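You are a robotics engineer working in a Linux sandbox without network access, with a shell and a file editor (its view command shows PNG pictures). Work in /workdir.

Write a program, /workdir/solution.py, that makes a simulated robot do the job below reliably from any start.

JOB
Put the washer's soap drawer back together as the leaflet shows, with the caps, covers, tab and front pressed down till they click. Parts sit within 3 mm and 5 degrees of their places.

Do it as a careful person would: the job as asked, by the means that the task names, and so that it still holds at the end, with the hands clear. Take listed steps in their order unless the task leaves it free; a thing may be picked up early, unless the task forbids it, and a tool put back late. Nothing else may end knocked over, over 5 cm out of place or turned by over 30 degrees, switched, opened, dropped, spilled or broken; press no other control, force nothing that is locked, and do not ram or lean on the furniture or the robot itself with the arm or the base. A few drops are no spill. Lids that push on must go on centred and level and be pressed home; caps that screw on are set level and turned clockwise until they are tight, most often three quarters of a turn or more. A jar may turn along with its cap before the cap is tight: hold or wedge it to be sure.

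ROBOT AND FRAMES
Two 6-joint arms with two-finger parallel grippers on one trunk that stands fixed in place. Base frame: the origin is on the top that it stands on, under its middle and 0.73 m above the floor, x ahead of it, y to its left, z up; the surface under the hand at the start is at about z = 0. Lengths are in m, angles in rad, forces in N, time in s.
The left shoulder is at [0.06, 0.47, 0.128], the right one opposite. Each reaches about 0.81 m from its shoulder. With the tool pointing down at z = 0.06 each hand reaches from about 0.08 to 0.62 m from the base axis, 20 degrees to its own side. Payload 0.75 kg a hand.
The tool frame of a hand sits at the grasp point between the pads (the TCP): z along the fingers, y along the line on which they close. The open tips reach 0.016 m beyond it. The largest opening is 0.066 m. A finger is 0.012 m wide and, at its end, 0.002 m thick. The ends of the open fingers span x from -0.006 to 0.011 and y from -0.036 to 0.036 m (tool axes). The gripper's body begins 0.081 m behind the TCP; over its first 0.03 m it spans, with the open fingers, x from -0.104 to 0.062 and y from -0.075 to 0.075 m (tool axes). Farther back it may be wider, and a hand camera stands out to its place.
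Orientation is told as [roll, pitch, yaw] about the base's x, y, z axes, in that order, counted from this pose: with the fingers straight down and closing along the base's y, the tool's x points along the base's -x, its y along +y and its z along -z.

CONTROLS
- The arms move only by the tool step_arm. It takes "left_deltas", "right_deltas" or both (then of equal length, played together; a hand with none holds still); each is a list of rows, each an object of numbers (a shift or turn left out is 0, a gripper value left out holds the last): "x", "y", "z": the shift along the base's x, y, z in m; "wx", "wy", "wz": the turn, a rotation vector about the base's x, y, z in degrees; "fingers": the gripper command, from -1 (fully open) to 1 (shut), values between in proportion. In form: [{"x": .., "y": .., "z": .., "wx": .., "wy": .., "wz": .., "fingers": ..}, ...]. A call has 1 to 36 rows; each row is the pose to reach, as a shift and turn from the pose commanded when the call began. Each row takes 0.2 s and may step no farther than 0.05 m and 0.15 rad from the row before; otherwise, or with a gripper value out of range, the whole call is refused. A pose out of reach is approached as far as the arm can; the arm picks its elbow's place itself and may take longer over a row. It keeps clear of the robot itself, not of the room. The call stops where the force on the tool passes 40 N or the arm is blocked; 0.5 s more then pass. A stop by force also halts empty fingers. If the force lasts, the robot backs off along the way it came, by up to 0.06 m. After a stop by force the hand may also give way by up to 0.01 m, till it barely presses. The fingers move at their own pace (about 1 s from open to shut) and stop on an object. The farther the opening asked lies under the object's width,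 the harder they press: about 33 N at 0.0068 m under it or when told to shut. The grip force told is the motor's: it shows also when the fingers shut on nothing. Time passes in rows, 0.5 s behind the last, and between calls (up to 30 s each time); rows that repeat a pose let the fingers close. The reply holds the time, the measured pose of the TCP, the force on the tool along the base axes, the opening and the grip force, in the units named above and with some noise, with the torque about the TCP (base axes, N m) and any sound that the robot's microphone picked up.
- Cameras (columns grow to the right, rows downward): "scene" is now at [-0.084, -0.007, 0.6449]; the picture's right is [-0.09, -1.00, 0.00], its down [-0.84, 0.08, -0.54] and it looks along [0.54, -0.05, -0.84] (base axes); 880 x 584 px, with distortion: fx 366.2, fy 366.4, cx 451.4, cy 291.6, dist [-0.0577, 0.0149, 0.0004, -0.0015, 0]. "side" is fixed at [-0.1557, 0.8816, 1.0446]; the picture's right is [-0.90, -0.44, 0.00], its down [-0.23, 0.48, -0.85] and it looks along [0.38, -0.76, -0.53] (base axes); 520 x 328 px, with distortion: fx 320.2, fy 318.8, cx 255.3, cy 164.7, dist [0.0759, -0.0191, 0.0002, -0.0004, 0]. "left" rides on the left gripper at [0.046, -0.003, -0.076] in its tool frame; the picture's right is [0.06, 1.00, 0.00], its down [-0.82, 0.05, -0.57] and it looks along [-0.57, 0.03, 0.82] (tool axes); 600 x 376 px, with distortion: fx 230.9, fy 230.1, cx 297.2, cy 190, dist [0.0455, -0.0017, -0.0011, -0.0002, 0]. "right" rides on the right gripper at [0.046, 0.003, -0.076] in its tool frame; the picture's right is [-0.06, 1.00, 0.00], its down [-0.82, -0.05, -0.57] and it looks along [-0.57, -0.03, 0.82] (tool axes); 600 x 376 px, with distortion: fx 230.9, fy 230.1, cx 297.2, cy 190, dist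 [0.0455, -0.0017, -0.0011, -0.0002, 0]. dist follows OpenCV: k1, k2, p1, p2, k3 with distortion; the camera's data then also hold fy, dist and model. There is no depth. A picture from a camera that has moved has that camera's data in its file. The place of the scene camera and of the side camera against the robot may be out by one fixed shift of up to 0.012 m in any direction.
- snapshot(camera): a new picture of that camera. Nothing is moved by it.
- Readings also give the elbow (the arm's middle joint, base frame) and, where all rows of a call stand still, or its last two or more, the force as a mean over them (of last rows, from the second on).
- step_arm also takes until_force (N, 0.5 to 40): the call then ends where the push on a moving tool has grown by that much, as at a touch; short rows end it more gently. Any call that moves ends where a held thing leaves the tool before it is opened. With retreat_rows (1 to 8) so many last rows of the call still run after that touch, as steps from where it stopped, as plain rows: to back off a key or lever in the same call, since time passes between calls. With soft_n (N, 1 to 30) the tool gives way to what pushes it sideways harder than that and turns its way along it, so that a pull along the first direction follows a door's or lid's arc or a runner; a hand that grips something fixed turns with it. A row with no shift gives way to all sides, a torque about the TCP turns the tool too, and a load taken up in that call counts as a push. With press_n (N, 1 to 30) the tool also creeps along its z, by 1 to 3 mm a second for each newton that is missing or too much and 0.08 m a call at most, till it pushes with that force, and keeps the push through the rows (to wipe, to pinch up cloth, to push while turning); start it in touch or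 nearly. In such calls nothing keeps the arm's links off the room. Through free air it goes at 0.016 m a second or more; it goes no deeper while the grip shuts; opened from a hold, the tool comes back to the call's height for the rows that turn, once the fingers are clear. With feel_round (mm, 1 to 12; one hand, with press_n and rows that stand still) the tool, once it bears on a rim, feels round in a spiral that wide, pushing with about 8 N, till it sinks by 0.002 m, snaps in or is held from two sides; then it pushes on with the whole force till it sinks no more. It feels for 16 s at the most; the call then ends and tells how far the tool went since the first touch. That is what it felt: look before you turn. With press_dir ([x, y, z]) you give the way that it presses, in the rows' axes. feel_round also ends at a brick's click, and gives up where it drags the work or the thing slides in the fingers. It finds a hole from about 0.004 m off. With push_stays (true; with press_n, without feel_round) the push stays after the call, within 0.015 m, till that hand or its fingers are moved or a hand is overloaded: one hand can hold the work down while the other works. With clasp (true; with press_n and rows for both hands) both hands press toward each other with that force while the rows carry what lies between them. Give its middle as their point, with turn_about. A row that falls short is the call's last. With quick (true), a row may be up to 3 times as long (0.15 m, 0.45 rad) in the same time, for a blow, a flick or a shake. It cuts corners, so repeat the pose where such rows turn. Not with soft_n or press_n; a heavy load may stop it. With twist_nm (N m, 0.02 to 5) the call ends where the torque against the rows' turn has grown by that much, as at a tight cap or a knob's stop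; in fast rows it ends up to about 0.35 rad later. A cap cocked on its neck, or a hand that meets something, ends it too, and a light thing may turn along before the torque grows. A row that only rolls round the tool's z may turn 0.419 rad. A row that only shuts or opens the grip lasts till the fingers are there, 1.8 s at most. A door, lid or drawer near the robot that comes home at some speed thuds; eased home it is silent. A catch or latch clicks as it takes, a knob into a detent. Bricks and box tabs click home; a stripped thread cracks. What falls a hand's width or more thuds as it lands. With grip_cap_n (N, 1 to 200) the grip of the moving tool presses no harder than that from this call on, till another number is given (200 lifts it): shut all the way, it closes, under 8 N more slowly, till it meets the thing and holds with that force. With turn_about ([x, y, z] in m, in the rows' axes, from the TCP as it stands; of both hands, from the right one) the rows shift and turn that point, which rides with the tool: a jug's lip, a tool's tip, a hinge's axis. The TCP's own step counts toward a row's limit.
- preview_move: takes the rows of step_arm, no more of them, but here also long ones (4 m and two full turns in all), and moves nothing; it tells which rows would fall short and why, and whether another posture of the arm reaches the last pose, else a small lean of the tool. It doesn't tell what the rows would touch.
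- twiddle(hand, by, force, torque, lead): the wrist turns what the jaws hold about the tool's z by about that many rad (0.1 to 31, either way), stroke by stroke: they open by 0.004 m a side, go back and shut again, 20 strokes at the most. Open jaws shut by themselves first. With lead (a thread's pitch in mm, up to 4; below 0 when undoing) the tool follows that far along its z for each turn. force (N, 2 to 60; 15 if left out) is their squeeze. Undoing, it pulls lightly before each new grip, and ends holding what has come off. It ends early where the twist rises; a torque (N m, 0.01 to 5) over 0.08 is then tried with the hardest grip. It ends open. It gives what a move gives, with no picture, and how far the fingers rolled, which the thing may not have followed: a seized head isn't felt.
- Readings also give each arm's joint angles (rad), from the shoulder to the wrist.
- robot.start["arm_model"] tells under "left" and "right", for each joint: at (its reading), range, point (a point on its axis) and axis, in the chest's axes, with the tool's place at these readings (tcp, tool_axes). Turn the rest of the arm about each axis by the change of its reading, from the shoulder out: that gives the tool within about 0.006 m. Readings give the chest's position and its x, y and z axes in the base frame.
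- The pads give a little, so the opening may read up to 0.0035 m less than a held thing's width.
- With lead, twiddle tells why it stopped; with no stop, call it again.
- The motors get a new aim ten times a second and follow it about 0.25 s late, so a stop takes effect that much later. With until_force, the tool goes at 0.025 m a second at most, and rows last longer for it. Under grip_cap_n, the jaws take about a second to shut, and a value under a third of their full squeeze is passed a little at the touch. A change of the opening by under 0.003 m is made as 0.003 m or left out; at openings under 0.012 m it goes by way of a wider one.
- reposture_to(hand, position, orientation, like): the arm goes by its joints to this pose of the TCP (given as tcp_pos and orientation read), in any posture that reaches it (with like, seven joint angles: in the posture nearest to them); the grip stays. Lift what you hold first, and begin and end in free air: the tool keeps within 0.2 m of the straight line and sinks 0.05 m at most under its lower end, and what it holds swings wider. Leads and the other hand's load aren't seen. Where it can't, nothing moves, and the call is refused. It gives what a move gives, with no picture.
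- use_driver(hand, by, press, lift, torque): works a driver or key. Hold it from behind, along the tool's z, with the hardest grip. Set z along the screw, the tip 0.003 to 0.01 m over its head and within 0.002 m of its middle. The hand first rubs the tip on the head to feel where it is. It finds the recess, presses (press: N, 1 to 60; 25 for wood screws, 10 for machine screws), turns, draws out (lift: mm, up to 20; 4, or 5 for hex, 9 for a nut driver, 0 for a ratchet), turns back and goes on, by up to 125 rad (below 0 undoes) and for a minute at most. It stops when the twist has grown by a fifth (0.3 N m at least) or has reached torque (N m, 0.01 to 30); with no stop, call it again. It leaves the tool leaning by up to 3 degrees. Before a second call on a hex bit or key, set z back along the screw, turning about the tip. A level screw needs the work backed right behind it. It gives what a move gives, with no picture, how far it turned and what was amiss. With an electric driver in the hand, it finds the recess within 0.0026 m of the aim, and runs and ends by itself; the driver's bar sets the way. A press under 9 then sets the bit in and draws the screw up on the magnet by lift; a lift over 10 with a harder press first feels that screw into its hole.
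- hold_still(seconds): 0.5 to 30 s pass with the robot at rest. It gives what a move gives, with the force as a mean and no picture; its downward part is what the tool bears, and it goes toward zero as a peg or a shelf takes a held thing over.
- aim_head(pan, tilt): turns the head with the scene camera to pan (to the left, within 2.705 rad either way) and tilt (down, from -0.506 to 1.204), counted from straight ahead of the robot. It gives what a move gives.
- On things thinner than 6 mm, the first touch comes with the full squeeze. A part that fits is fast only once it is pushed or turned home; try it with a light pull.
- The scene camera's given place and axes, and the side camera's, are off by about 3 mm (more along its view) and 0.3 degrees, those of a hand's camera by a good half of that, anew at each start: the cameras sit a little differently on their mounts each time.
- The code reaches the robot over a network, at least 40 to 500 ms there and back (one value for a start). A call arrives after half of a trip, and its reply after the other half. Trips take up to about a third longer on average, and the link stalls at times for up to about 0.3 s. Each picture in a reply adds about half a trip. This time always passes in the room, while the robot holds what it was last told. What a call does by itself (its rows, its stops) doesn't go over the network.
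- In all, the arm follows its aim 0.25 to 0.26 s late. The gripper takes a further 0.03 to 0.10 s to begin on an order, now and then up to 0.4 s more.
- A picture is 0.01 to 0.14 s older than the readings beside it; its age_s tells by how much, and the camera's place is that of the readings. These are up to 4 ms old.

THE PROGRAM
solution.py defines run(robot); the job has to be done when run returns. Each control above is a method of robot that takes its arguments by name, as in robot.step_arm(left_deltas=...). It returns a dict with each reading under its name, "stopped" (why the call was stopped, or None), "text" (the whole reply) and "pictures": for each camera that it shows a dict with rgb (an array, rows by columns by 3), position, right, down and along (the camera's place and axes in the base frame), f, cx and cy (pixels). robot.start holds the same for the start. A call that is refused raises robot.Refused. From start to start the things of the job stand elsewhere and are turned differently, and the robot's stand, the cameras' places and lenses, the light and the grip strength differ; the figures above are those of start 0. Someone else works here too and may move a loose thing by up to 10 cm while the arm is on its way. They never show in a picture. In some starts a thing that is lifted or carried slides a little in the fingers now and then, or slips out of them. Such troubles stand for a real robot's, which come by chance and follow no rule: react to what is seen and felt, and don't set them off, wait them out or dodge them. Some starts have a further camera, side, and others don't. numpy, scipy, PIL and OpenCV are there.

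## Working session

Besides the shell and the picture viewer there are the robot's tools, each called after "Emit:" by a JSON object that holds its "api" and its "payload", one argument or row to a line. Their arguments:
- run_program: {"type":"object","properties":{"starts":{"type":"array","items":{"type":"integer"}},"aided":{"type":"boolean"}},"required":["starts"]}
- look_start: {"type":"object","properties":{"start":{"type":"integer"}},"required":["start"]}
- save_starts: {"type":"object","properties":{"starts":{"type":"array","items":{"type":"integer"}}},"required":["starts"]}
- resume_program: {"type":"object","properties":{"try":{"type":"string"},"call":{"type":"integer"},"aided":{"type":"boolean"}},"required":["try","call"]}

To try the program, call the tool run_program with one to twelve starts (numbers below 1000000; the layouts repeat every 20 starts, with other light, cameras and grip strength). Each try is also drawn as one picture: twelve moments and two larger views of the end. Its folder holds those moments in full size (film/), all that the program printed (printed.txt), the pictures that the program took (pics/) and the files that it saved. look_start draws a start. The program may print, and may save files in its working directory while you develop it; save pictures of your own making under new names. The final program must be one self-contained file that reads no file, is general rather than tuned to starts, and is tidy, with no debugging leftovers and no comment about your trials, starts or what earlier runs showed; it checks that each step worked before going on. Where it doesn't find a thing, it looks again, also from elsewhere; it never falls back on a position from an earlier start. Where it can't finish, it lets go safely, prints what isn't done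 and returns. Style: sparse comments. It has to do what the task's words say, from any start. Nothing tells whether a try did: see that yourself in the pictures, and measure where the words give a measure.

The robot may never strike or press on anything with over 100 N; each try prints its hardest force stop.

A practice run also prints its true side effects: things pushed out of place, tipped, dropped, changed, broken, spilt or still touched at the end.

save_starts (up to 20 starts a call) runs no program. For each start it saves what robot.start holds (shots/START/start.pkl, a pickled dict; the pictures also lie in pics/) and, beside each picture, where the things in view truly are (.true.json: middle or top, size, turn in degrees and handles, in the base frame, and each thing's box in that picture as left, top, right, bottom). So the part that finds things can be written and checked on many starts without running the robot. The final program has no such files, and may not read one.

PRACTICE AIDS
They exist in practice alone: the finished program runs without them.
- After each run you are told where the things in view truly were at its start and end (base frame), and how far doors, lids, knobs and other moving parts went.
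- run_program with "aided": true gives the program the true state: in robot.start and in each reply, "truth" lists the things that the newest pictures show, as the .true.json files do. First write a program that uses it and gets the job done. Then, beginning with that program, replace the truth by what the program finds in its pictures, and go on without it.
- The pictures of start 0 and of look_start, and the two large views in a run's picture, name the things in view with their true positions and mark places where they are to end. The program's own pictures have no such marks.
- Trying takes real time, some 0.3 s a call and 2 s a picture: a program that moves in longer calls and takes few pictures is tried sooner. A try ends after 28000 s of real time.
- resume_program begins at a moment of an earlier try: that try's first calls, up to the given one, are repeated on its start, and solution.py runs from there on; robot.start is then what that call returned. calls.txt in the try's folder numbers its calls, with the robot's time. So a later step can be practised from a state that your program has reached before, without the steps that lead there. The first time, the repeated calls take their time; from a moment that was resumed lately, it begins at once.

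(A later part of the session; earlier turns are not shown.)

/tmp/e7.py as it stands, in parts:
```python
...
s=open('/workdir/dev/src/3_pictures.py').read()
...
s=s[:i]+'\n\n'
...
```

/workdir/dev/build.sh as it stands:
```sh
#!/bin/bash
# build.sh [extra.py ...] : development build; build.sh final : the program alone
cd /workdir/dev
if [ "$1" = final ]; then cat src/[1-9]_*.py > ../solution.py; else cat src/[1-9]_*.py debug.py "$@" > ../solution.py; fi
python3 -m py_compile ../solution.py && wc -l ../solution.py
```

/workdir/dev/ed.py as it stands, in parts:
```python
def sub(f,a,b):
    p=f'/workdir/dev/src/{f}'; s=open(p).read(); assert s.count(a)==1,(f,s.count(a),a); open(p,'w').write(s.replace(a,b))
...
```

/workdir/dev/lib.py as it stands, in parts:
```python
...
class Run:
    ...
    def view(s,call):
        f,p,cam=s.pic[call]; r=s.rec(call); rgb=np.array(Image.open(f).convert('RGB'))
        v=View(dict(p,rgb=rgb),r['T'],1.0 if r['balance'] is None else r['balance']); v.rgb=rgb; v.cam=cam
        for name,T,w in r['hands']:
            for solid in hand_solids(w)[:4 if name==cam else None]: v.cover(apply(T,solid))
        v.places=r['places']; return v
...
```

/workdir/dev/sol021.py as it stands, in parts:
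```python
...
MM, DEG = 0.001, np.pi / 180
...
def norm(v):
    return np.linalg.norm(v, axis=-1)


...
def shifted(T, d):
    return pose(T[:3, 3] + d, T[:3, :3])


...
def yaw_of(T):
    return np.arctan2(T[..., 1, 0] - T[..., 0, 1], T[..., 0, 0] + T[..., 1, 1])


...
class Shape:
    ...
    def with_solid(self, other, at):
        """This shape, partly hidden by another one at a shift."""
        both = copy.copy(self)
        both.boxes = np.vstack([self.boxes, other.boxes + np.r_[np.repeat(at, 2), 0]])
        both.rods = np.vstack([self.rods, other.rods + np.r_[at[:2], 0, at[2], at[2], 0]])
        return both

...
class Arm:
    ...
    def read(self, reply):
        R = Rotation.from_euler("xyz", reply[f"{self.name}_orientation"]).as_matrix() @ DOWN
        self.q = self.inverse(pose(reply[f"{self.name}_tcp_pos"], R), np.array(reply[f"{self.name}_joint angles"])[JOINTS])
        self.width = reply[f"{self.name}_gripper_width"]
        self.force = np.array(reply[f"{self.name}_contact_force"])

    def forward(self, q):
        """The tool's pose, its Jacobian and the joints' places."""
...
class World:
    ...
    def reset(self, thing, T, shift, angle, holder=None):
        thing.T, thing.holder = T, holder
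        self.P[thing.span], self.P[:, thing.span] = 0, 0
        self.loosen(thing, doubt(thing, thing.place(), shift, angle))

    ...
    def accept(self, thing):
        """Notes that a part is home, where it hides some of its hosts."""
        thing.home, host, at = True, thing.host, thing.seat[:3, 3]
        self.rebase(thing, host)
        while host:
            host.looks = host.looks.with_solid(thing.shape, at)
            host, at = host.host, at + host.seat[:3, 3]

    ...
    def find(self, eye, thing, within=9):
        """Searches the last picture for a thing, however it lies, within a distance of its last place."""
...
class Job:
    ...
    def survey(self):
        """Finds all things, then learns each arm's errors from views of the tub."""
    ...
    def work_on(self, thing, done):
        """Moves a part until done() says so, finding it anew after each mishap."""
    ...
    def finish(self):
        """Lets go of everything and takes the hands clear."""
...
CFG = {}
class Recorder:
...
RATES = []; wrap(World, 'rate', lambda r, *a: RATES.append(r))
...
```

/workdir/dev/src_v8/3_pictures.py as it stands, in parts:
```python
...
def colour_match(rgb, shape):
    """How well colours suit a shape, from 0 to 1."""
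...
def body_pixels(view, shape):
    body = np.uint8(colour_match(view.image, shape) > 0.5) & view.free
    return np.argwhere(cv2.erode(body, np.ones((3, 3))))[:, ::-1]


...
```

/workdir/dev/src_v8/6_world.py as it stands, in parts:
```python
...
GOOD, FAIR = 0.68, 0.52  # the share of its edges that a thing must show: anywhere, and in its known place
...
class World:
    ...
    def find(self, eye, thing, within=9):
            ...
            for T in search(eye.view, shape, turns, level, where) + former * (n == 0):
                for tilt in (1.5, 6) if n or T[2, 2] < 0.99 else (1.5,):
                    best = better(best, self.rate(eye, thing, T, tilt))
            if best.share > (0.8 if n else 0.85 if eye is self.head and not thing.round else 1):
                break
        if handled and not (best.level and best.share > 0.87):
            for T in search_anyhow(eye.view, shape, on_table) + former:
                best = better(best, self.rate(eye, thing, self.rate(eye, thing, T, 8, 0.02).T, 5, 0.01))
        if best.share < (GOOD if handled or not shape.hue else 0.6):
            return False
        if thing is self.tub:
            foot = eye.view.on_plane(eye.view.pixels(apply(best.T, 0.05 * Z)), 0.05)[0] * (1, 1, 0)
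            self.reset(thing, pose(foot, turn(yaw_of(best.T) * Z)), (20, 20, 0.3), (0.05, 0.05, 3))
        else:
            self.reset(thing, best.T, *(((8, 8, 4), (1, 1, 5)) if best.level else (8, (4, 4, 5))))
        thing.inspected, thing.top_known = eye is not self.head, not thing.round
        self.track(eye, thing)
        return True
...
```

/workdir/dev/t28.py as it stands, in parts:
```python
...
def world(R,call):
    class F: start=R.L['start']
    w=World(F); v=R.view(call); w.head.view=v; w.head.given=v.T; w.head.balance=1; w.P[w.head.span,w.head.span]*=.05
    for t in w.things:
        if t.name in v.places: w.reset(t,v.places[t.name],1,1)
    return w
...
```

```bash
cd /workdir && ls dev/*.py | tr '\n' ' '; cat dev/x34.py dev/drop.py; cat dev/t32.py; cat dev/replay.py; cat dev/ed.py
```

```text
dev/all.py dev/base0.py dev/base1.py dev/debug.py dev/drop.py dev/e1.py dev/e2.py dev/e3.py dev/e4.py dev/e5.py dev/ed.py dev/final_v8.py dev/kin.py dev/lagdata.py dev/lib.py dev/m_cover.py dev/m_right.py dev/m_tub.py dev/ov.py dev/replay.py dev/show.py dev/show2.py dev/sol016.py dev/sol017.py dev/sol018.py dev/sol020.py dev/sol021.py dev/stiff.py dev/sumry.py dev/t1.py dev/t10.py dev/t11.py dev/t2.py dev/t20.py dev/t21.py dev/t22.py dev/t23.py dev/t24.py dev/t25.py dev/t26.py dev/t27.py dev/t28.py dev/t3.py dev/t30.py dev/t31.py dev/t32.py dev/t33.py dev/t34.py dev/t35.py dev/t36.py dev/t37.py dev/t38.py dev/t39.py dev/t4.py dev/t40.py dev/t41.py dev/t42.py dev/t43.py dev/t44.py dev/t45.py dev/t46.py dev/t47.py dev/t48.py dev/t49.py dev/t5.py dev/t50.py dev/t51.py dev/t6.py dev/t7.py dev/t8.py dev/t9.py dev/tools.py dev/vis.py dev/x1.py dev/x2.py dev/x30.py dev/x31.py dev/x32.py dev/x33.py dev/x34.py _fm = Planner.first_move
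def fm(s, thing, stands, seats, upright=-1, short=0.0):
    if seats and not short and 'right gate' in thing.name: return None
    return _fm(s, thing, stands, seats, upright, short)
Planner.first_move = fm
def main(job):
    DROP['rng'] = rng = np.random.default_rng(int(abs(job.arms[0].q.sum()) * 1e7) % 2 ** 31)
    DROP['names'] = {'right gate', 'release tab'}
    only(job, ['right gate', 'tab'])
# dev: let parts fall at a random point of a carry
DROP = dict(names=set(), rng=None)
_follow = Arm.follow
def follow(arm, poses, width=None):
    t = arm.held
    if t and t.name in DROP['names'] and len(poses) > 8 and DROP["rng"].random() < 0.95:
        DROP['names'].discard(t.name)
        _follow(arm, poses[:int(len(poses) * DROP['rng'].uniform(0.2, 1.05))], width)
        say('NOTE DROP', t.name, t.middle() * 1000)
        arm.set_fingers(arm.width + 0.008); arm.set_fingers(0); arm.slipped = True
        raise Trouble('dropped')
    _follow(arm, poses, width)
Arm.follow = follow
def with_drops(job, k=4):
    DROP['rng'] = rng = np.random.default_rng(int(abs(job.arms[0].q.sum()) * 1e7) % 2 ** 31)
    DROP['names'] = set(rng.choice([t.name for t in job.world.parts], k, replace=False))
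    only(job, ['cap', 'cover', 'gate', 'cup', 'tab', 'panel'])
# why does a plan fail:  RUN_startS call thing
exec(open('/workdir/dev/t28.py').read().split("if __name__")[0])
from collections import Counter
def setup(run,call,name):
    R=Run(run); w=world(R,call); t=[t for t in w.parts if name in t.name][0]; t.top_known=True
    for p in w.parts:
        if p is not t and p.T is not None and p.is_seated(p.place()): w.accept(p)
    return R,w,t
def why(w,t):
    pl=Planner(w); C=Counter()
    for h,g,c in ways_to_hold(t):
      for S in t.spun(t.place()):
        for arm in w.arms:
            T=S@inv(h)
            if not np.isfinite(pl.strain(arm,T)): continue
            hand=np.vstack(hand_solids(g.opening)); key=(tuple(g.point*1000),tuple(g.axis),arm.name)
            if apply(T,hand)[:,2].min()<t.lowest(S)+0.0015: C[key+('floor',)]+=1; continue
            P=np.vstack([apply(backed(T,b),hand) for b in (0,.015,.03)])
            bad=[o.name for o in w.things if o is not t and o.T is not None and o.shape.distance(apply(inv(o.place()),P)).min()<0.0015]
            C[key+(','.join(bad) or ('ok' if pl.fits(arm,T,g.opening,t.lowest(S),.04,t) else 'reach'),)]+=1
    for k,v in sorted(C.items()): print('  ',*[np.array(x) if isinstance(x,tuple) else x for x in k],v)
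    try: m=pl.plan(t); a,b=m.start@inv(m.hold),m.goal@inv(m.hold); print('  plan',m.arm.name,m.seats,m.grip.point*1000,m.grip.axis,f'lean {lean(a)/DEG:.0f} -> {lean(b)/DEG:.0f} up {m.goal[2,2]:.1f}')
    except Trouble as e: print('  ',e)
if __name__=='__main__' and len(sys.argv)>1:
  for a in sys.argv[1:]:
    run,call,name=a.split(':'); print(a); R,w,t=setup(run,int(call),name); why(w,t)
# replay(program file, RUN_startS, stop call) -> namespace with JOB stopped before call stop+1
import pickle,glob,os,sys,numpy as np
from PIL import Image
class Stop(BaseException): pass
def replay(prog,name,stop,quiet=True):
    d='/workdir/runs/'+name; L=pickle.load(open(d+'/log.pkl','rb'))
    files=iter(sorted((f for f in glob.glob(d+'/pics/*.png') if not os.path.basename(f).startswith('000')),key=lambda f:int(os.path.basename(f).split('_')[0])))
    class Rb:
        start=L['start']; n=0
        class Refused(Exception): pass
        def __getattr__(s,k):
            def call(**kw):
                if s.n>=stop: raise Stop()
                c=L['calls'][s.n]; s.n+=1; assert c[0]==k,(s.n,c[0],k); r=dict(c[2])
                if r.get('pictures'): r['pictures']={cam:dict(p,rgb=np.array(Image.open(next(files)).convert('RGB'))) for cam,p in r['pictures'].items()}
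                return r
            return call
    ns={}; exec(open(prog).read(),ns); ns['CFG']['replay']=1
    if quiet: ns['print']=lambda *a,**k: None
    try: ns['run'](Rb())
    except Stop: pass
    return ns
def sub(f,a,b):
    p=f'/workdir/dev/src/{f}'; s=open(p).read(); assert s.count(a)==1,(f,s.count(a),a); open(p,'w').write(s.replace(a,b))
def span(f,a,b,new):
    """replace from the start of a up to (not including) b"""
    p=f'/workdir/dev/src/{f}'; s=open(p).read(); assert s.count(a)==1,(f,s.count(a),a); i=s.index(a); j=s.index(b,i+1); open(p,'w').write(s[:i]+new+s[j:])
```

```bash
cd /workdir && cat > dev/mkresume.py <<'E'
# mkresume.py START n_home  -> dev/x_resume.py : dev add-on for resume_program (first n parts taken as home)
import pickle,sys,numpy as np
S=pickle.load(open(f'/workdir/shots/{sys.argv[1]}/start.pkl','rb'))
def plain(v):
    if isinstance(v,dict): return {k:plain(x) for k,x in v.items() if k not in ('rgb','text','truth')}
    if isinstance(v,(list,tuple,np.ndarray)): return [plain(x) for x in v]
    return v.item() if hasattr(v,'item') else v
open('/workdir/dev/x_resume.py','w').write(f'''START = {plain(S)!r}
NHOME = {sys.argv[2]}
_Rinit = Recorder.__init__
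def _init(s, robot):
    _Rinit(s, robot); s.start = START
Recorder.__init__ = _init
def main(job):
    r = job.robot.hold_still(seconds=0.5)
    for arm in job.arms:
        arm.read(r); arm.command = arm.forward(arm.q + arm.sag)[0]
    w = job.world
    for t in w.parts[:NHOME]: t.T = t.seat; t.holder = t.host; t.home = True
    hidden = w.parts[:NHOME]
    for t in hidden:
        t.T = None
        host, at = t.host, t.seat[:3, 3]
        while host:
            host.looks = host.looks.with_solid(t.shape, at); host, at = host.host, at + host.seat[:3, 3]
    job.survey()
    for t in hidden: w.reset(t, t.seat, 0.5, 0.5, t.host)
    try:
        for thing in w.parts[NHOME:NHOME + CFG.get('count', 9)]:
            thing.backdrop = CFG.get('backdrop')
            job.work_on(thing, lambda: thing.home)
    except job.mishaps as m: print('GAVE UP', m)
    job.finish()
''')
E
python3 dev/mkresume.py 102 5 && cat > dev/x35.py <<'E'
CFG['count'] = 1
_work = Job.work_on
class Enough(Exception): pass
NT = [0]
_bo = Job.back_off
def bo(s):
    _bo(s); NT[0] += 1
    if NT[0] > 3: raise Enough()
Job.back_off = bo
E
dev/build.sh x_resume.py x35.py
```

```text
1948 ../solution.py
```

Emit:
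{"api": "resume_program", "payload": {
  "try": "runs/023_start102",
  "call": 430,
  "aided": true
}}

```text
start 102: the program ran to its end; ended at 979 s after 9 calls; force stops 0; side effects: none; picture: runs/025_start102/film.png
truly, at the start (base frame, m): soap drawer tub middle [0.375, -0.065, 0.029], turned -90.0 degrees; flow gate middle [0.393, -0.38, 0.044], turned -90.0 degrees; flow gate middle [0.346, -0.38, 0.044], turned -90.0 degrees; liquid soap cup middle [0.325, -0.265, 0.045], turned -90.0 degrees; long siphon cap middle [0.292, 0.245, 0.029], turned -90.0 degrees; bleach cover middle [0.405, 0.233, 0.021], turned -90.0 degrees; long siphon cap middle [0.292, 0.185, 0.029], turned -90.0 degrees; softener cover middle [0.405, 0.137, 0.021], turned -90.0 degrees; short siphon cap middle [0.292, 0.125, 0.026], turned -90.0 degrees; release tab middle [0.288, -0.38, 0.024], turned -90.0 degrees; drawer front panel middle [0.454, -0.325, 0.049], turned -90.0 degrees; small drying mat middle [0.37, 0.185, 0.004], turned -90.0 degrees; ribbed drying mat middle [0.37, -0.325, 0.012], turned -90.0 degrees; soap drawer leaflet middle [0.619, -0.005, 0.133], turned -94.0 degrees
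truly, at the end (base frame, m): soap drawer tub middle [0.375, -0.068, 0.029], turned -90.0 degrees; flow gate middle [0.401, -0.304, 0.036], turned -174.0 degrees; flow gate middle [0.455, -0.129, 0.04], turned -90.0 degrees; liquid soap cup middle [0.316, -0.264, 0.045], turned -92.0 degrees; long siphon cap middle [0.346, -0.068, 0.027], turned -117.0 degrees; bleach cover middle [0.323, -0.068, 0.064], turned -90.0 degrees; long siphon cap middle [0.375, -0.129, 0.027], turned -154.0 degrees; softener cover middle [0.337, -0.129, 0.064], turned -90.0 degrees; short siphon cap middle [0.292, 0.125, 0.026], turned -90.0 degrees; release tab middle [0.275, -0.378, 0.024], turned -92.0 degrees; drawer front panel middle [0.443, -0.327, 0.049], turned -92.0 degrees; ribbed drying mat middle [0.358, -0.325, 0.012], turned -92.0 degrees; small drying mat middle [0.37, 0.185, 0.004], turned -90.0 degrees
survey()
    ~~~~~~~~~~^^
  File "solution.py", line 1511, in survey
    self.overview()
    ~~~~~~~~~~~~~^^
  File "solution.py", line 1857, in g
    r = f(*a, **k)
  File "solution.py", line 1498, in overview
    raise Trouble("the tub is not in sight")
<run_path>.Trouble: the tub is not in sight
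```

```bash
cd /workdir && cat runs/025_start102/debug.txt | head -30; ls runs/025_start102/pics; ls runs | tail -5
```

```text
[2 964s]     move left 2 miss [0.4 0.4 0.9] 0.3deg F [ 1.  -0.9  1.7] w 65.6 tcp [330.4 470.4 190.9]
[3 966s]     move right 2 miss [-1.4 -1.5 -1.6] 0.7deg F [-1.2 -0.3  1. ] w 66.0 tcp [ 328.6 -471.5  188.4]
[3 966s] OVERVIEW
[5 967s]   find FAILED scene tub 441/0.49/3/1.0 474/0.43/2/1.0 454/0.37/1/1.0 442/0.35/1/1.0 cpu 5
[7 973s]   find FAILED scene tub 535/0.41/2/1.0 546/0.34/1/1.0 511/0.31/0/1.0 525/0.27/0/1.0 cpu 8
[9 978s]   find FAILED scene tub 522/0.50/5/1.0 543/0.43/2/1.0 502/0.30/0/1.0 485/0.30/0/1.0 cpu 11
[9 978s] TROUBLE the tub is not in sight
[9 978s] Traceback (most recent call last):
  File "solution.py", line 1909, in run
    JOB = Job(REC); main(JOB)
                    ~~~~^^^^^
  File "solution.py", line 1932, in main
    job.survey()
    ~~~~~~~~~~^^
  File "solution.py", line 1511, in survey
    self.overview()
    ~~~~~~~~~~~~~^^
  File "solution.py", line 1857, in g
    r = f(*a, **k)
  File "solution.py", line 1498, in overview
    raise Trouble("the tub is not in sight")
<run_path>.Trouble: the tub is not in sight

[9 978s] END cpu 10.88319645
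486_scene.json
486_scene.png
488_scene.json
488_scene.png
490_scene.json
490_scene.png
023_start106
023_start107
023_start108
023_start109
025_start102
```

```bash
cd /workdir && grep -l . runs/0{14,15,16,17,18,19,20,22}_start*/debug.txt | wc -l; grep -H "TROUBLE" runs/0{14,17,22}_start*/debug.txt | grep -E "not where|been moved|is gone|not in sight" | sed 's/runs.//; s/.debug.txt//' | head -30; echo; grep -H "find.*scene tub" runs/0{14,15,16,17,18,19,20,22}_start*/debug.txt | grep -v "^\S*\[[0-9] " | head; cat dev/lib.py; sed -n 1,30p dev/t28.py; cat dev/t38.py
```

```text
84
014_start20:[255 524s] TROUBLE the bleach cover is not where it was seen
014_start20:[348 716s] TROUBLE the right gate is gone
014_start20:[356 733s] TROUBLE the right gate is not where it was seen
014_start20:[362 747s] TROUBLE the right gate is not where it was seen
014_start20:[368 760s] TROUBLE the right gate is not where it was seen
014_start20:[374 774s] TROUBLE the right gate is not where it was seen
014_start20:[380 788s] TROUBLE the right gate is not where it was seen
014_start20:[386 801s] TROUBLE the right gate is not where it was seen
014_start20:[392 815s] TROUBLE the right gate is not where it was seen
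014_start20:[398 829s] TROUBLE the right gate is not where it was seen
014_start20:[404 843s] TROUBLE the right gate is not where it was seen
014_start20:[410 857s] TROUBLE the right gate is not where it was seen
014_start20:[416 870s] TROUBLE the right gate is not where it was seen
017_start1018:[157 288s] TROUBLE the softener cover is not where it was seen

runs/016_start45/debug.txt:[406 2074s]   find ok scene tub 1600/0.80/145/1.0 1600/0.80/144/1.0 1598/0.80/141/1.0 1464/0.56/23/1.0 cpu 1222
runs/016_start45/debug.txt:[438 2173s]   find ok scene tub 1600/0.78/126/1.0 1602/0.78/125/1.0 1601/0.78/124/1.0 1479/0.54/17/1.0 cpu 1256
runs/016_start49/debug.txt:[12 47s]   find ok scene tub 1728/0.89/276/1.0 1728/0.89/276/1.0 1728/0.88/275/1.0 1728/0.89/273/1.0 cpu 26
runs/017_start1016/debug.txt:[12 57s]   find ok scene tub 767/0.94/152/1.0 764/0.94/150/1.0 722/0.73/43/1.0 724/0.73/42/1.0 cpu 44
# load current program + helpers to replay logged views
import sys,pickle,glob,json,os
exec(''.join(open(f).read() for f in sorted(glob.glob('/workdir/dev/src/[1-9]_*.py'))))
from PIL import Image
np.set_printoptions(precision=2,suppress=True,linewidth=200)
def things():
    tub,leaf,steps=make_things()[:3]
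    return {t.name:t for t in [tub,leaf]+list(steps)}
class Run:
    def __init__(s,name):
        s.dir='/workdir/runs/'+name; s.L=pickle.load(open(s.dir+'/log.pkl','rb')); s.calls=s.L['calls']
        files=sorted((f for f in glob.glob(s.dir+'/pics/*.png') if not os.path.basename(f).startswith('000')),key=lambda f:int(os.path.basename(f).split('_')[0]))
        s.pic={}; k=0
        for i,c in enumerate(s.calls):
            for cam in c[2].get('pictures') or {}:
                assert cam in files[k],(i,cam,files[k]); s.pic[i+1]=(files[k],c[2]['pictures'][cam],cam); k+=1
    def rec(s,call): return [v for v in s.L['views'] if v['call']==call][-1]
    def view(s,call):
        f,p,cam=s.pic[call]; r=s.rec(call); rgb=np.array(Image.open(f).convert('RGB'))
        v=View(dict(p,rgb=rgb),r['T'],1.0 if r['balance'] is None else r['balance']); v.rgb=rgb; v.cam=cam
        for name,T,w in r['hands']:
            for solid in hand_solids(w)[:4 if name==cam else None]: v.cover(apply(T,solid))
        v.places=r['places']; return v
def overlay(v,items,focus=None,size=420,margin=0.35,dots=True,others=()):
    """items: (shape,T); crop round focus points"""
    uv=v.pixels(focus if focus is not None else apply(items[0][1],items[0][0].points)); lo,hi=uv.min(0),uv.max(0); c=(lo+hi)/2; h=max(hi-lo)*(0.5+margin); k=size/(2*h)
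    M=np.array([[k,0,-k*(c[0]-h)],[0,k,-k*(c[1]-h)]]); im=cv2.warpAffine(v.rgb[...,::-1].copy(),M,(size,size),flags=cv2.INTER_CUBIC)
    for shape,T in items if dots else ():
        uv,n,o,t,J=trace(v,shape,T,[i for i in list(items)+list(others) if i[1] is not T])
        if not len(uv): continue
        at,w=edge_candidates(v,shape,uv,n,o,t,3); hit=((abs(at)<1)&(w>0.1)).any(1)
        for p,g in zip(uv@M[:,:2].T+M[:,2],hit): cv2.circle(im,(int(p[0]*16),int(p[1]*16)),18,(0,255,0) if g else (0,0,255),-1,cv2.LINE_AA,4)
    return im if v.cam=='scene' else cv2.rotate(im,cv2.ROTATE_180)
def sheet(ims,cols,path,labels=None):
    for im,l in zip(ims,labels or ()): cv2.putText(im,str(l),(5,18),0,0.55,(0,0,255),2)
    ims=ims+[ims[0]*0]*(-len(ims)%cols)
    cv2.imwrite('/workdir/v/'+path,np.vstack([np.hstack(ims[i:i+cols]) for i in range(0,len(ims),cols)]))
# replay find on logged views:  RUN head_call [hand_call] thing...
import time,cProfile,pstats
exec(open('/workdir/dev/lib.py').read())
def world(R,call):
    class F: start=R.L['start']
    w=World(F); v=R.view(call); w.head.view=v; w.head.given=v.T; w.head.balance=1; w.P[w.head.span,w.head.span]*=.05
    for t in w.things:
        if t.name in v.places: w.reset(t,v.places[t.name],1,1)
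    return w
_rate=World.rate; RATES=[]
def rate(*a): r=_rate(*a); RATES.append(r); return r
World.rate=rate
def hand(w,R,call):
    v=R.view(call); a=[a for a in w.arms if a.name==v.cam][0]; a.view=v; a.camera=lambda: v.T; a.balance=1; w.P[a.span,a.span]*=.001; return a
def tryfind(w,eye,name,within=9):
    t=[t for t in w.things if name in t.name][0]; old=t.middle(); w.forget(t); RATES.clear(); c=time.process_time(); ok=w.find(eye,t,within)
    print(f'  {eye.name} {t.name} {ok} moved {norm(t.middle()-old)*1000:.0f}',f'up {t.T[2,2]:.2f} seated {t.is_seated(t.T)}' if ok else '',*[f'{f.count}/{f.share:.2f}/{f.score:.0f}/{f.T[2,2]:.1f}' for f in sorted(RATES,key=lambda f:-f.score)[:5]],f'cpu {time.process_time()-c:.1f}',flush=True)
    return t
if __name__=='__main__' and len(sys.argv)==1:
  for run,h,c,name in (('013_start2',522,524,'panel'),('013_start2',537,539,'panel'),('013_start8',513,515,'panel'),('013_start8',519,521,'panel'),('013_start2',152,154,'softener cover'),('013_start4',437,439,'panel'),('013_start7',452,454,'panel')):
    R=Run(run); w=world(R,h); print(run,h)
    if 'panel' in name: w.forget([t for t in w.parts if 'cup' in t.name][0])
    tryfind(w,w.head,name); tryfind(w,hand(w,R,c),name,.2)
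  tryfind(w,w.head,'leaflet')
# regression of find: t38.py PROGRAM(.py or src) head|hand
import sys,pickle,glob,time,json,re,os
A=sys.argv[1:]; sys.argv=sys.argv[:1]; __name__='x'
exec(open('/workdir/dev/t28.py').read())
if A[0]!='src': exec(open(A[0]).read().split('# ======')[0])
KEY = {'tub': 'tub', 'leaflet': 'leaflet', 'liquid': 'cup', 'release': 'tab', 'front': 'panel', 'short': 'short', 'right': 'gate', 'left': 'gate'}
def cmp(t,tr):
    c=[x for x in tr if KEY.get(t.name.split()[0],'long' if 'cap' in t.name else t.name) in x['name']]
    if t.T is None: return 'NONE'
    x=min(c,key=lambda x:norm(t.middle()-x['centre'])); e=norm(t.middle()-x['centre']); tilt=np.degrees(np.arccos(np.clip(t.T[2,2],-1,1)))
    if t.round: tilt=min(tilt,180-tilt)
    return f'e{e*1000:.0f} tilt {tilt:.0f}/{x.get("tilt",0)}' if (e>(.025 if A[1]=='head' else .012) or abs(tilt-x.get('tilt',0))>8) and t.name!='leaflet' else ''
if A[1]=='head':
  for n in range(20):
    class F:
        start=pickle.load(open(f'/workdir/shots/{n}/start.pkl','rb'))
        def snapshot(camera): return dict(pictures={camera:F.start['pictures'][camera]})
    tr=[x for x in json.load(open(f'/workdir/shots/{n}/pics/000_scene.true.json')).values() if isinstance(x,list)][0]
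    w=World(F); h=w.head; w.snap(h); w.find(h,w.tub); w.snap(h)
    for t in sorted(w.things[1:], key=lambda t: (t is not w.leaflet, not t.shape.hue)): w.find(h,t)
    print(n,[(t.name,cmp(t,tr)) for t in w.things if cmp(t,tr)],end='; ',flush=True)
else:
  for d in sorted(glob.glob(f'/workdir/runs/{A[2]}_start*')):
    R=Run(os.path.basename(d)); out=[]; n=0
    for call,cam,name in re.findall(r'\[(\d+) \d+s\]   find ok (left|right) (\w+ \w+)',open(d+'/debug.txt').read()):
        call=int(call); hc=max(v['call'] for v in R.L['views'] if v['cam']=='scene' and v['call']<call)
        w=world(R,hc); t=[t for t in w.parts if t.name==name][0]; w.tub.T=R.rec(call)['places']['tub']
        for p in w.parts:
            if p is not t and p.T is not None and p.is_seated(p.place()): w.accept(p)
        w.forget(t); w.find(hand(w,R,call),t,0.135+0.4*max(t.shape.size)); r=cmp(t,R.calls[call-1][2]['truth']); n+=1
        if r: out.append((call,name,r))
    print(d[-7:],n,out,end='; ',flush=True)
print('cpu',time.process_time())
```

```bash
cd /workdir && cat > dev/t52.py <<'E'
# things that moved while no hand was near
import pickle,glob,numpy as np,os
for d in sorted(glob.glob('/workdir/runs/0[12][0-9]_start*')):
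    if not os.path.exists(d+'/log.pkl') or int(os.path.basename(d)[:3])<13: continue
    try: L=pickle.load(open(d+'/log.pkl','rb'))
    except Exception: continue
    last={}; hands=[]
    for i,(n,kw,r) in enumerate(L['calls']):
        if 'left_tcp_pos' in r: hands.append((i,np.array(r['left_tcp_pos']),np.array(r['right_tcp_pos'])))
        if r.get('pictures') and r.get('truth'):
            for t in r['truth']:
                nm=t['name']
                if 'gate' in nm or 'long' in nm: continue
                c=np.array(t['centre'])
                if nm in last and np.linalg.norm(c-last[nm][1])>0.015:
                    j,c0=last[nm]
                    near=min([np.linalg.norm(h-c0) for k,a,b in hands if k>=j-2 for h in (a,b)]+[9])
                    if near>0.05+0.5*max(t['size'])*('tub' in nm or 'mat' in nm or 'panel' in nm or 'leaf' in nm) and c0[2]<0.07 and abs(c[2]-c0[2])<0.015: print(os.path.basename(d),j,i,nm,c0.round(3),(c-c0).round(3),f'{near:.2f}')
                last[nm]=(i,c)
E
OMP_NUM_THREADS=1 python3 dev/t52.py | head -50; sed -n 1,32p runs/017_start1016/debug.txt | cut -c1-170
```

```text
013_start2 215 217 bleach cover [0.405 0.233 0.021] [-0.077  0.001  0.   ] 0.07
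014_start25 3 3 drying rod [ 0.325  0.469 -0.141] [ 0.   -0.03  0.  ] 0.34
014_start25 3 12 drying rod [ 0.325  0.439 -0.141] [0.   0.03 0.  ] 0.34
014_start25 12 12 drying rod [ 0.325  0.469 -0.141] [ 0.   -0.03  0.  ] 0.34
014_start25 12 14 drying rod [ 0.325  0.439 -0.141] [0.   0.03 0.  ] 0.34
014_start25 14 14 drying rod [ 0.325  0.469 -0.141] [ 0.   -0.03  0.  ] 0.34
014_start25 14 16 drying rod [ 0.325  0.439 -0.141] [0.   0.03 0.  ] 0.34
014_start25 16 16 drying rod [ 0.325  0.469 -0.141] [ 0.   -0.03  0.  ] 0.34
014_start25 16 18 drying rod [ 0.325  0.439 -0.141] [0.   0.03 0.  ] 0.34
014_start25 18 18 drying rod [ 0.325  0.469 -0.141] [ 0.   -0.03  0.  ] 0.34
014_start25 20 20 drying rod [ 0.325  0.439 -0.141] [0.   0.03 0.  ] 0.35
014_start25 20 22 drying rod [ 0.325  0.469 -0.141] [ 0.   -0.03  0.  ] 0.37
014_start25 24 24 drying rod [ 0.325  0.439 -0.141] [0.   0.03 0.  ] 0.36
014_start25 24 28 drying rod [ 0.325  0.469 -0.141] [ 0.   -0.03  0.  ] 0.36
014_start25 32 43 drying rod [ 0.325  0.439 -0.141] [0.   0.03 0.  ] 0.33
014_start25 43 43 drying rod [ 0.325  0.469 -0.141] [ 0.   -0.03  0.  ] 0.33
014_start25 43 45 drying rod [ 0.325  0.439 -0.141] [0.   0.03 0.  ] 0.34
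014_start25 45 45 drying rod [ 0.325  0.469 -0.141] [ 0.   -0.03  0.  ] 0.34
014_start25 45 49 drying rod [ 0.325  0.439 -0.141] [0.   0.03 0.  ] 0.34
014_start25 49 49 drying rod [ 0.325  0.469 -0.141] [ 0.   -0.03  0.  ] 0.34
014_start25 49 94 drying rod [ 0.325  0.439 -0.141] [0.   0.03 0.  ] 0.33
014_start25 94 94 drying rod [ 0.325  0.469 -0.141] [ 0.   -0.03  0.  ] 0.33
014_start25 96 96 drying rod [ 0.325  0.439 -0.141] [0.   0.03 0.  ] 0.31
014_start25 96 98 drying rod [ 0.325  0.469 -0.141] [ 0.   -0.03  0.  ] 0.33
014_start25 98 98 drying rod [ 0.325  0.439 -0.141] [0.   0.03 0.  ] 0.32
014_start25 98 100 drying rod [ 0.325  0.469 -0.141] [ 0.   -0.03  0.  ] 0.34
014_start25 100 100 drying rod [ 0.325  0.439 -0.141] [0.   0.03 0.  ] 0.32
014_start25 100 102 drying rod [ 0.325  0.469 -0.141] [ 0.   -0.03  0.  ] 0.32
014_start25 102 102 drying rod [ 0.325  0.439 -0.141] [0.   0.03 0.  ] 0.30
014_start25 102 106 drying rod [ 0.325  0.469 -0.141] [ 0.   -0.03  0.  ] 0.30
014_start25 106 106 drying rod [ 0.325  0.439 -0.141] [0.   0.03 0.  ] 0.28
014_start25 117 117 drying rod [ 0.325  0.469 -0.141] [ 0.   -0.03  0.  ] 0.33
014_start25 117 121 drying rod [ 0.325  0.439 -0.141] [0.   0.03 0.  ] 0.33
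014_start25 121 121 drying rod [ 0.325  0.469 -0.141] [ 0.   -0.03  0.  ] 0.33
014_start25 121 126 drying rod [ 0.325  0.439 -0.141] [0.   0.03 0.  ] 0.34
014_start25 126 126 drying rod [ 0.325  0.469 -0.141] [ 0.   -0.03  0.  ] 0.33
014_start25 126 151 drying rod [ 0.325  0.439 -0.141] [0.   0.03 0.  ] 0.34
014_start25 151 151 drying rod [ 0.325  0.469 -0.141] [ 0.   -0.03  0.  ] 0.33
014_start25 153 176 drying rod [ 0.325  0.439 -0.141] [0.   0.03 0.  ] 0.33
014_start25 176 176 drying rod [ 0.325  0.469 -0.141] [ 0.   -0.03  0.  ] 0.33
014_start25 176 180 drying rod [ 0.325  0.439 -0.141] [0.   0.03 0.  ] 0.33
014_start25 180 180 drying rod [ 0.325  0.469 -0.141] [ 0.   -0.03  0.  ] 0.33
014_start25 180 185 drying rod [ 0.325  0.439 -0.141] [0.   0.03 0.  ] 0.34
014_start25 185 185 drying rod [ 0.325  0.469 -0.141] [ 0.   -0.03  0.  ] 0.33
014_start25 185 210 drying rod [ 0.325  0.439 -0.141] [0.   0.03 0.  ] 0.34
014_start25 210 210 drying rod [ 0.325  0.469 -0.141] [ 0.   -0.03  0.  ] 0.33
014_start25 212 212 drying rod [ 0.325  0.439 -0.141] [0.   0.03 0.  ] 0.32
014_start25 212 214 drying rod [ 0.325  0.469 -0.141] [ 0.   -0.03  0.  ] 0.33
014_start25 214 214 drying rod [ 0.325  0.439 -0.141] [0.   0.03 0.  ] 0.31
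014_start25 214 218 drying rod [ 0.325  0.469 -0.141] [ 0.   -0.03  0.  ] 0.31
[1 4s]     move left 14 miss [0.5 1.  8.6] 1.1deg F [2.4 0.6 0.6] w 66.0 tcp [330.5 471.  198.6]
[2 7s]     move right 11 miss [ 1.3 -1.8  6.3] 0.6deg F [3.6 0.9 1.3] w 66.0 tcp [ 331.3 -471.8  196.3]
[2 7s] OVERVIEW
[4 8s]   track scene tub ok 1728/0.87/413 1728/0.87/414  [377.9 -61.4  29. ] err [ 2.9  3.6 -0. ]
[4 8s]   find ok scene tub 659/0.89/99/1.0 663/0.88/97/1.0 662/0.89/97/1.0 603/0.69/27/1.0 cpu 4
[4 8s]   track scene leaflet ok 155/0.89/44 155/0.93/45  [612.8 -89.5 133.5] 
[4 8s]   find ok scene leaflet 155/0.90/28/0.9 155/0.90/25/0.9 155/0.89/25/0.9 155/0.92/23/0.9 cpu 7
[4 8s]   track scene bleach cap ok 55/1.00/13 55/1.00/13  at [298.8 251.6  24.7] up 1.00 yaw 90 err [ 6.8  6.6 -4.3]
[4 8s]   find ok scene bleach cap 33/1.00/8/1.0 30/1.00/7/1.0 34/0.91/4/-0.0 34/0.94/4/-0.1 cpu 7
[4 8s]   track scene softener cap ok 55/1.00/14 55/1.00/14  at [298.8 191.2  24.7] up 1.00 yaw 23 err [ 6.8  6.2 -4.3]
[4 8s]   find ok scene softener cap 31/1.00/8/1.0 35/0.80/2/-0.1 33/0.79/2/0.1 22/0.86/1/0.1 cpu 7
[4 8s]   track scene softener cover ok 314/0.97/51 315/0.97/51  at [412.9 141.6  18.8] up 1.00 yaw -0 err [ 7.9  4.6 -2.2]
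[4 8s]   find ok scene softener cover 133/0.95/20/1.0 132/0.93/18/1.0 133/0.92/16/1.0 136/0.87/13/1.0 cpu 8
[4 8s]   track scene bleach cover ok 316/0.94/53 316/0.94/53  at [414.  238.9  17.6] up 1.00 yaw -0 err [ 9.   5.9 -3.4]
[4 8s]   find ok scene bleach cover 126/0.94/17/1.0 126/0.90/14/1.0 126/0.90/14/1.0 124/0.90/12/1.0 cpu 8
[4 8s]   track scene right gate ok 141/0.83/21 141/0.84/21  at [ 353.2 -382.8   39.6] up 1.00 yaw 179 err [ 7.2 -2.8 -4.4]
[4 8s]   find ok scene right gate 72/0.83/5/1.0 73/0.82/5/1.0 76/0.76/4/1.0 67/0.78/4/1.0 cpu 9
[4 8s]   track scene left gate ok 130/0.89/20 130/0.91/21  at [ 400.6 -382.4   39.4] up 1.00 yaw 179 err [ 7.6 -2.4 -4.6]
[4 8s]   find ok scene left gate 71/0.88/6/1.0 62/0.82/4/1.0 68/0.77/3/1.0 65/0.70/2/1.0 cpu 9
[4 8s]   track scene release tab ok 81/1.00/21 81/1.00/21  at [ 292.7 -381.8   19.8] up 1.00 yaw 180 err [ 4.7 -1.8 -4.2]
[4 8s]   find ok scene release tab 40/1.00/10/1.0 39/1.00/10/1.0 36/0.97/8/1.0 43/0.95/8/1.0 cpu 9
[4 8s]   track scene short cap ok 52/1.00/17 52/1.00/17   err [ 5.1  5.3 -2.6]
[4 8s]   find ok scene short cap 27/1.00/9/1.0 30/1.00/6/-0.1 30/0.83/4/-0.0 29/0.86/3/0.1 cpu 9
[4 8s]   track scene liquid cup ok 262/0.91/67 262/0.92/67  at [ 330.8 -265.    41.4] up 1.00 yaw -0 err [ 5.8 -0.  -3.6]
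[4 8s]   find ok scene liquid cup 123/0.93/23/1.0 118/0.92/21/1.0 122/0.91/20/1.0 119/0.90/16/1.0 cpu 13
[4 8s]   track scene front panel ok 265/0.84/59 265/0.84/59  at [ 460.3 -324.6   45.8] up 1.00 yaw -1 err [ 6.3  0.4 -3.2]
[4 8s]   find ok scene front panel 181/0.84/19/1.0 178/0.83/19/1.0 173/0.83/16/1.0 165/0.65/5/0.4 cpu 40
[5 42s]     move left 17 miss [-2.5  2.3 -5.4] 0.8deg F [-2.3  3.2  0.4] w 66.0 tcp [317.2 -27.1 152. ]
[6 42s]   track left tub ok 1244/0.87/323 1244/0.87/324  [379.  -63.1  29. ] err [4.  1.9 0. ]
[7 46s]     move left 9 miss [-1.  -0.  -4.4] 0.7deg F [ 1.7 -3.8  0.2] w 66.0 tcp [287.1 -43.8 141.8]
[8 46s]   track left tub ok 1327/0.89/333 1327/0.89/332  [379.3 -63.   29. ] err [4.3 2.  0. ]
[9 51s]     move left 21 miss [-2.2  0.5 -2.7] 2.3deg F [ 1.1 -1.6 -0.3] w 66.0 tcp [349.8  20.1 128.2]Exception ignored on flushing sys.stdout:
BrokenPipeError: [Errno 32] Broken pipe
```

```bash
cd /workdir && OMP_NUM_THREADS=1 python3 dev/t52.py | grep -v "rod" | head -40; sed -n 33,46p runs/017_start1016/debug.txt | cut -c1-170;  grep -n -B6 -A3 "not where" runs/017_start1018/debug.txt | cut -c1-170
```

```text
013_start2 215 217 bleach cover [0.405 0.233 0.021] [-0.077  0.001  0.   ] 0.07
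016_start41 16 18 liquid soap cup [ 0.31  -0.265  0.045] [ 0.063 -0.015  0.   ] 0.16
016_start45 395 399 release tab [ 0.226 -0.377  0.024] [ 0.005 -0.022  0.   ] 0.22
016_start45 395 399 ribbed drying mat [ 0.303 -0.316  0.012] [ 0.    -0.017  0.   ] 0.23
016_start45 429 432 liquid soap cup [ 0.254 -0.126  0.068] [ 0.004 -0.057  0.005] 0.11
016_start45 429 432 release tab [ 0.231 -0.399  0.024] [ 0.039 -0.059  0.   ] 0.29
016_start45 429 432 ribbed drying mat [ 0.303 -0.333  0.012] [ 0.036 -0.056  0.   ] 0.26
016_start45 433 437 release tab [ 0.27  -0.458  0.024] [ 0.013 -0.017  0.   ] 0.17
016_start45 433 437 ribbed drying mat [ 0.339 -0.389  0.012] [ 0.016 -0.019  0.   ] 0.19
016_start60 47 52 liquid soap cup [ 0.326 -0.267  0.045] [-0.041  0.013  0.   ] 0.12
017_start1018 154 156 softener cover [0.405 0.137 0.021] [0.012 0.028 0.   ] 0.07
020_start1051 48 51 liquid soap cup [ 0.306 -0.257  0.052] [ 0.001 -0.027 -0.007] 0.13
[10 51s]   track left tub FAIL 1059/0.26/86 1040/0.43/130  [379.3 -63.   29. ] err [103.3  15.    0. ]
[10 51s] OVERVIEW
[11 57s]     move left 23 miss [-1.2  2.   7.3] 0.8deg F [ 0.1 -0.1 -0.6] w 66.0 tcp [328.8 472.  197.3]
[12 57s]   track scene tub FAIL 1728/0.15/74 1723/0.32/163  [379.3 -63.   29. ] err [103.3  15.    0. ]
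[12 57s]   track scene tub ok 1725/0.92/441 1725/0.92/441  [280.  -75.8  29.1] err [4.  2.2 0.1]
[12 57s]   find ok scene tub 767/0.94/152/1.0 764/0.94/150/1.0 722/0.73/43/1.0 724/0.73/42/1.0 cpu 44
[12 57s]   track scene leaflet ok 173/0.95/51 173/0.99/51  [614.5 -91.6 133. ] 
[12 57s]   track scene bleach cap ok 55/1.00/13 55/1.00/13  at [300.3 250.1  24.5] up 1.00 yaw 90 err [ 8.3  5.1 -4.5]
[12 57s]   track scene softener cap ok 55/1.00/14 55/0.98/14  at [300.2 189.7  24.6] up 1.00 yaw 22 err [ 8.2  4.7 -4.4]
[12 57s]   track scene softener cover ok 315/0.99/53 315/0.99/53  at [413.7 139.9  19.1] up 1.00 yaw -0 err [ 8.7  2.9 -1.9]
[12 57s]   track scene bleach cover ok 316/0.97/54 316/0.97/54  at [415.4 237.3  17.3] up 1.00 yaw -0 err [10.4  4.3 -3.7]
[12 57s]   track scene right gate ok 141/0.84/21 141/0.81/21  at [ 354.2 -383.8   39.4] up 1.00 yaw 179 err [ 8.2 -3.8 -4.6]
[12 57s]   track scene left gate ok 130/0.86/21 130/0.84/20  at [ 401.7 -383.4   39.3] up 1.00 yaw 179 err [ 8.7 -3.4 -4.7]
[12 57s]   track scene release tab ok 81/1.00/20 81/1.00/20  at [ 293.7 -382.7   19.9] up 1.00 yaw 180 err [ 5.7 -2.7 -4.1]
239-[155 285s]   track left tub FAIL 118/0.93/30 119/0.96/31  [376.7 -63.6  29.1] err [-0.3  4.4  0.1]
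240-[155 285s]   track left softener cover ok 214/0.99/52 214/0.99/52  at [404.5 139.   21.1] up 1.00 yaw 0 err [-0.5  2.   0.1]
241-[155 285s]   find ok left softener cover 211/0.99/50/1.0 211/0.99/49/1.0 211/0.99/49/1.0 211/0.99/49/1.0 cpu 28
242-[155 285s] PLAN softener cover left table  cost 0 pick yaw 0 lean 1; goal yaw -45 lean 0 cpu 28
243-[156 288s]     move left 3 miss [-0.8  0.8 -4.5] 1.0deg F [-3.7  2.7 -0.5] w 65.9 tcp [415.7 139.6  86.9]
244-[157 288s]   track left softener cover FAIL 159/0.04/2 155/0.08/3  at [404.5 139.   21.1] up 1.00 yaw 0 err [-12.5 -26.    0.1]
245:[157 288s] TROUBLE the softener cover is not where it was seen
246-[157 288s] OVERVIEW
247-[158 292s]     move left 15 miss [1.  0.7 7. ] 0.5deg F [ 2.7 -0.9  1.4] w 65.9 tcp [331.  470.7 197. ]
248-[159 292s]   track scene tub ok 1712/0.83/394 1712/0.83/393  [376.7 -63.7  29.1] err [-0.3  4.3  0.1]
```

```bash
cd /workdir && cat > dev/t53.py <<'E'
# find the tub anew at all stages of logged jobs
import sys; A=sys.argv[1:]; sys.argv=sys.argv[:1]; __name__='x'
exec(open('/workdir/dev/t28.py').read())
import re
for run in A:
    R=Run(run); calls=sorted({v['call'] for v in R.L['views'] if v['cam']=='scene'}); out=[]; done=set()
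    homes=[(int(c),n) for c,n in re.findall(r'\[(\d+) \d+s\] HOME (.*)',open(R.dir+'/debug.txt').read())]
    for call in calls[1:]:
        k=sum(c<call for c,n in homes)
        if k in done or k in (1,2,5): continue
        done.add(k); w=world(R,call)
        for p in w.parts[:k]: w.accept(p)
        old=w.tub.T.copy(); w.tub.T=shifted(old,np.array([.06,.05,0])); RATES.clear(); c=time.process_time()
        ok=w.find(w.head,w.tub); best=max(RATES,key=lambda f:f.score)
        out.append(f'{k}:{"ok" if ok else "FAIL"} {best.share:.2f} {norm(w.tub.T[:3,3]-old[:3,3])*1000:.0f}mm {abs(yaw_of(w.tub.T)-yaw_of(old))/DEG:.0f}deg {time.process_time()-c:.0f}s')
    print(run,' | '.join(out),flush=True)
E
(OMP_NUM_THREADS=1 python3 dev/t53.py 022_start1081 022_start1083 &  OMP_NUM_THREADS=1 python3 dev/t53.py 022_start1086 022_start1090; wait)
```

```text
022_start1081 0:ok 0.87 1mm 0deg 3s | 3:ok 0.78 1mm 0deg 4s | 4:FAIL 0.46 78mm 0deg 3s | 6:FAIL 0.49 78mm 0deg 3s | 7:FAIL 0.50 78mm 0deg 4s | 8:ok 0.72 2mm 1deg 4s | 9:FAIL 0.49 78mm 0deg 4s
022_start1086 0:ok 0.91 0mm 0deg 3s | 3:ok 0.78 1mm 0deg 4s | 4:ok 0.78 0mm 0deg 4s | 6:ok 0.79 0mm 0deg 4s | 7:FAIL 0.53 78mm 0deg 4s | 8:FAIL 0.48 78mm 0deg 3s | 9:FAIL 0.48 78mm 0deg 4s
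022_start1083 0:ok 0.90 0mm 0deg 4s | 3:ok 0.79 1mm 0deg 4s | 4:FAIL 0.54 78mm 0deg 3s | 6:ok 0.81 1mm 0deg 4s | 7:FAIL 0.56 78mm 0deg 4s | 8:FAIL 0.54 78mm 0deg 4s | 9:FAIL 0.54 78mm 0deg 4s
022_start1090 0:ok 0.81 0mm 0deg 3s | 3:ok 0.69 1mm 0deg 4s | 4:FAIL 0.50 78mm 0deg 3s | 6:FAIL 0.52 78mm 0deg 4s | 7:FAIL 0.52 78mm 0deg 4s | 8:FAIL 0.45 78mm 0deg 4s | 9:FAIL 0.50 78mm 0deg 4s
```

```bash
cd /workdir && python3 - <<'E'
exec(open('dev/ed.py').read())
sub('3_pictures.py','''    body = np.uint8(colour_match(view.image, shape) > 0.5) & view.free
    return np.argwhere(cv2.erode(body, np.ones((3, 3))))[:, ::-1]''','''    """Where a shape's middle may lie; that of a pale one may be under something coloured."""
    body = np.uint8(shape.pale | (colour_match(view.image, shape) > 0.5)) & view.free
    return np.argwhere(cv2.erode(body, np.ones((3, 3))))[:, ::-1]''')
E
(OMP_NUM_THREADS=1 python3 dev/t53.py 022_start1081 022_start1083 022_start1088 022_start1091 &  OMP_NUM_THREADS=1 python3 dev/t53.py 022_start1086 022_start1090 022_start1095 022_start1099; wait)
```

```text
022_start1086 0:ok 0.91 0mm 0deg 5s | 3:ok 0.77 1mm 0deg 5s | 4:ok 0.78 0mm 0deg 5s | 6:ok 0.79 0mm 0deg 5s | 7:ok 0.78 1mm 0deg 6s | 8:ok 0.76 1mm 0deg 6s | 9:ok 0.75 1mm 0deg 6s
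022_start1081 0:ok 0.87 0mm 0deg 5s | 3:ok 0.78 1mm 0deg 5s | 4:ok 0.76 1mm 0deg 5s | 6:ok 0.77 1mm 0deg 5s | 7:ok 0.75 1mm 0deg 6s | 8:ok 0.73 2mm 1deg 6s | 9:ok 0.71 1mm 0deg 6s
022_start1090 0:ok 0.81 0mm 0deg 5s | 3:ok 0.70 1mm 0deg 5s | 4:ok 0.73 1mm 0deg 5s | 6:ok 0.75 1mm 0deg 5s | 7:ok 0.70 1mm 0deg 5s | 8:FAIL 0.68 78mm 0deg 5s | 9:FAIL 0.66 78mm 0deg 5s
022_start1083 0:ok 0.90 0mm 0deg 5s | 3:ok 0.79 1mm 0deg 5s | 4:ok 0.80 1mm 0deg 5s | 6:ok 0.80 1mm 0deg 5s | 7:ok 0.82 1mm 0deg 6s | 8:ok 0.79 1mm 0deg 6s | 9:ok 0.77 1mm 0deg 5s
022_start1095 0:ok 0.90 0mm 0deg 5s | 3:ok 0.74 1mm 0deg 5s | 4:ok 0.75 0mm 0deg 5s | 6:ok 0.78 0mm 0deg 5s | 7:ok 0.75 1mm 0deg 5s | 8:ok 0.71 1mm 0deg 5s | 9:ok 0.72 1mm 0deg 5s
022_start1088 0:ok 0.87 1mm 0deg 5s | 3:ok 0.78 1mm 0deg 6s | 4:ok 0.79 1mm 0deg 5s | 6:ok 0.80 1mm 0deg 5s | 7:ok 0.79 1mm 0deg 5s | 8:ok 0.77 1mm 0deg 5s | 9:ok 0.75 2mm 0deg 5s
022_start1099 0:ok 0.89 0mm 0deg 5s | 3:ok 0.78 1mm 0deg 5s | 4:ok 0.79 1mm 0deg 5s | 6:ok 0.80 1mm 0deg 5s | 7:ok 0.77 1mm 0deg 6s | 8:ok 0.74 1mm 1deg 6s | 9:ok 0.72 1mm 0deg 6s
022_start1091 0:ok 0.93 0mm 0deg 5s | 3:ok 0.80 1mm 0deg 5s | 4:ok 0.79 1mm 0deg 5s | 6:ok 0.80 0mm 0deg 5s | 7:ok 0.81 1mm 0deg 6s | 8:ok 0.78 1mm 0deg 6s | 9:ok 0.77 1mm 0deg 5s
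```

```bash
cd /workdir && python3 - <<'E'
exec(open('dev/ed.py').read())
sub('6_world.py','''        if best.share < (GOOD if handled or not shape.hue else 0.6):
''','''        if best.share < (0.6 if shape is not thing.shape or shape.hue and not handled else GOOD):
''')
E
dev/build.sh x_resume.py x35.py; (OMP_NUM_THREADS=1 timeout 550 python3 dev/t38.py src head > /tmp/t38h.txt 2>&1 &) ; sleep 1
```

```text
1949 ../solution.py
```

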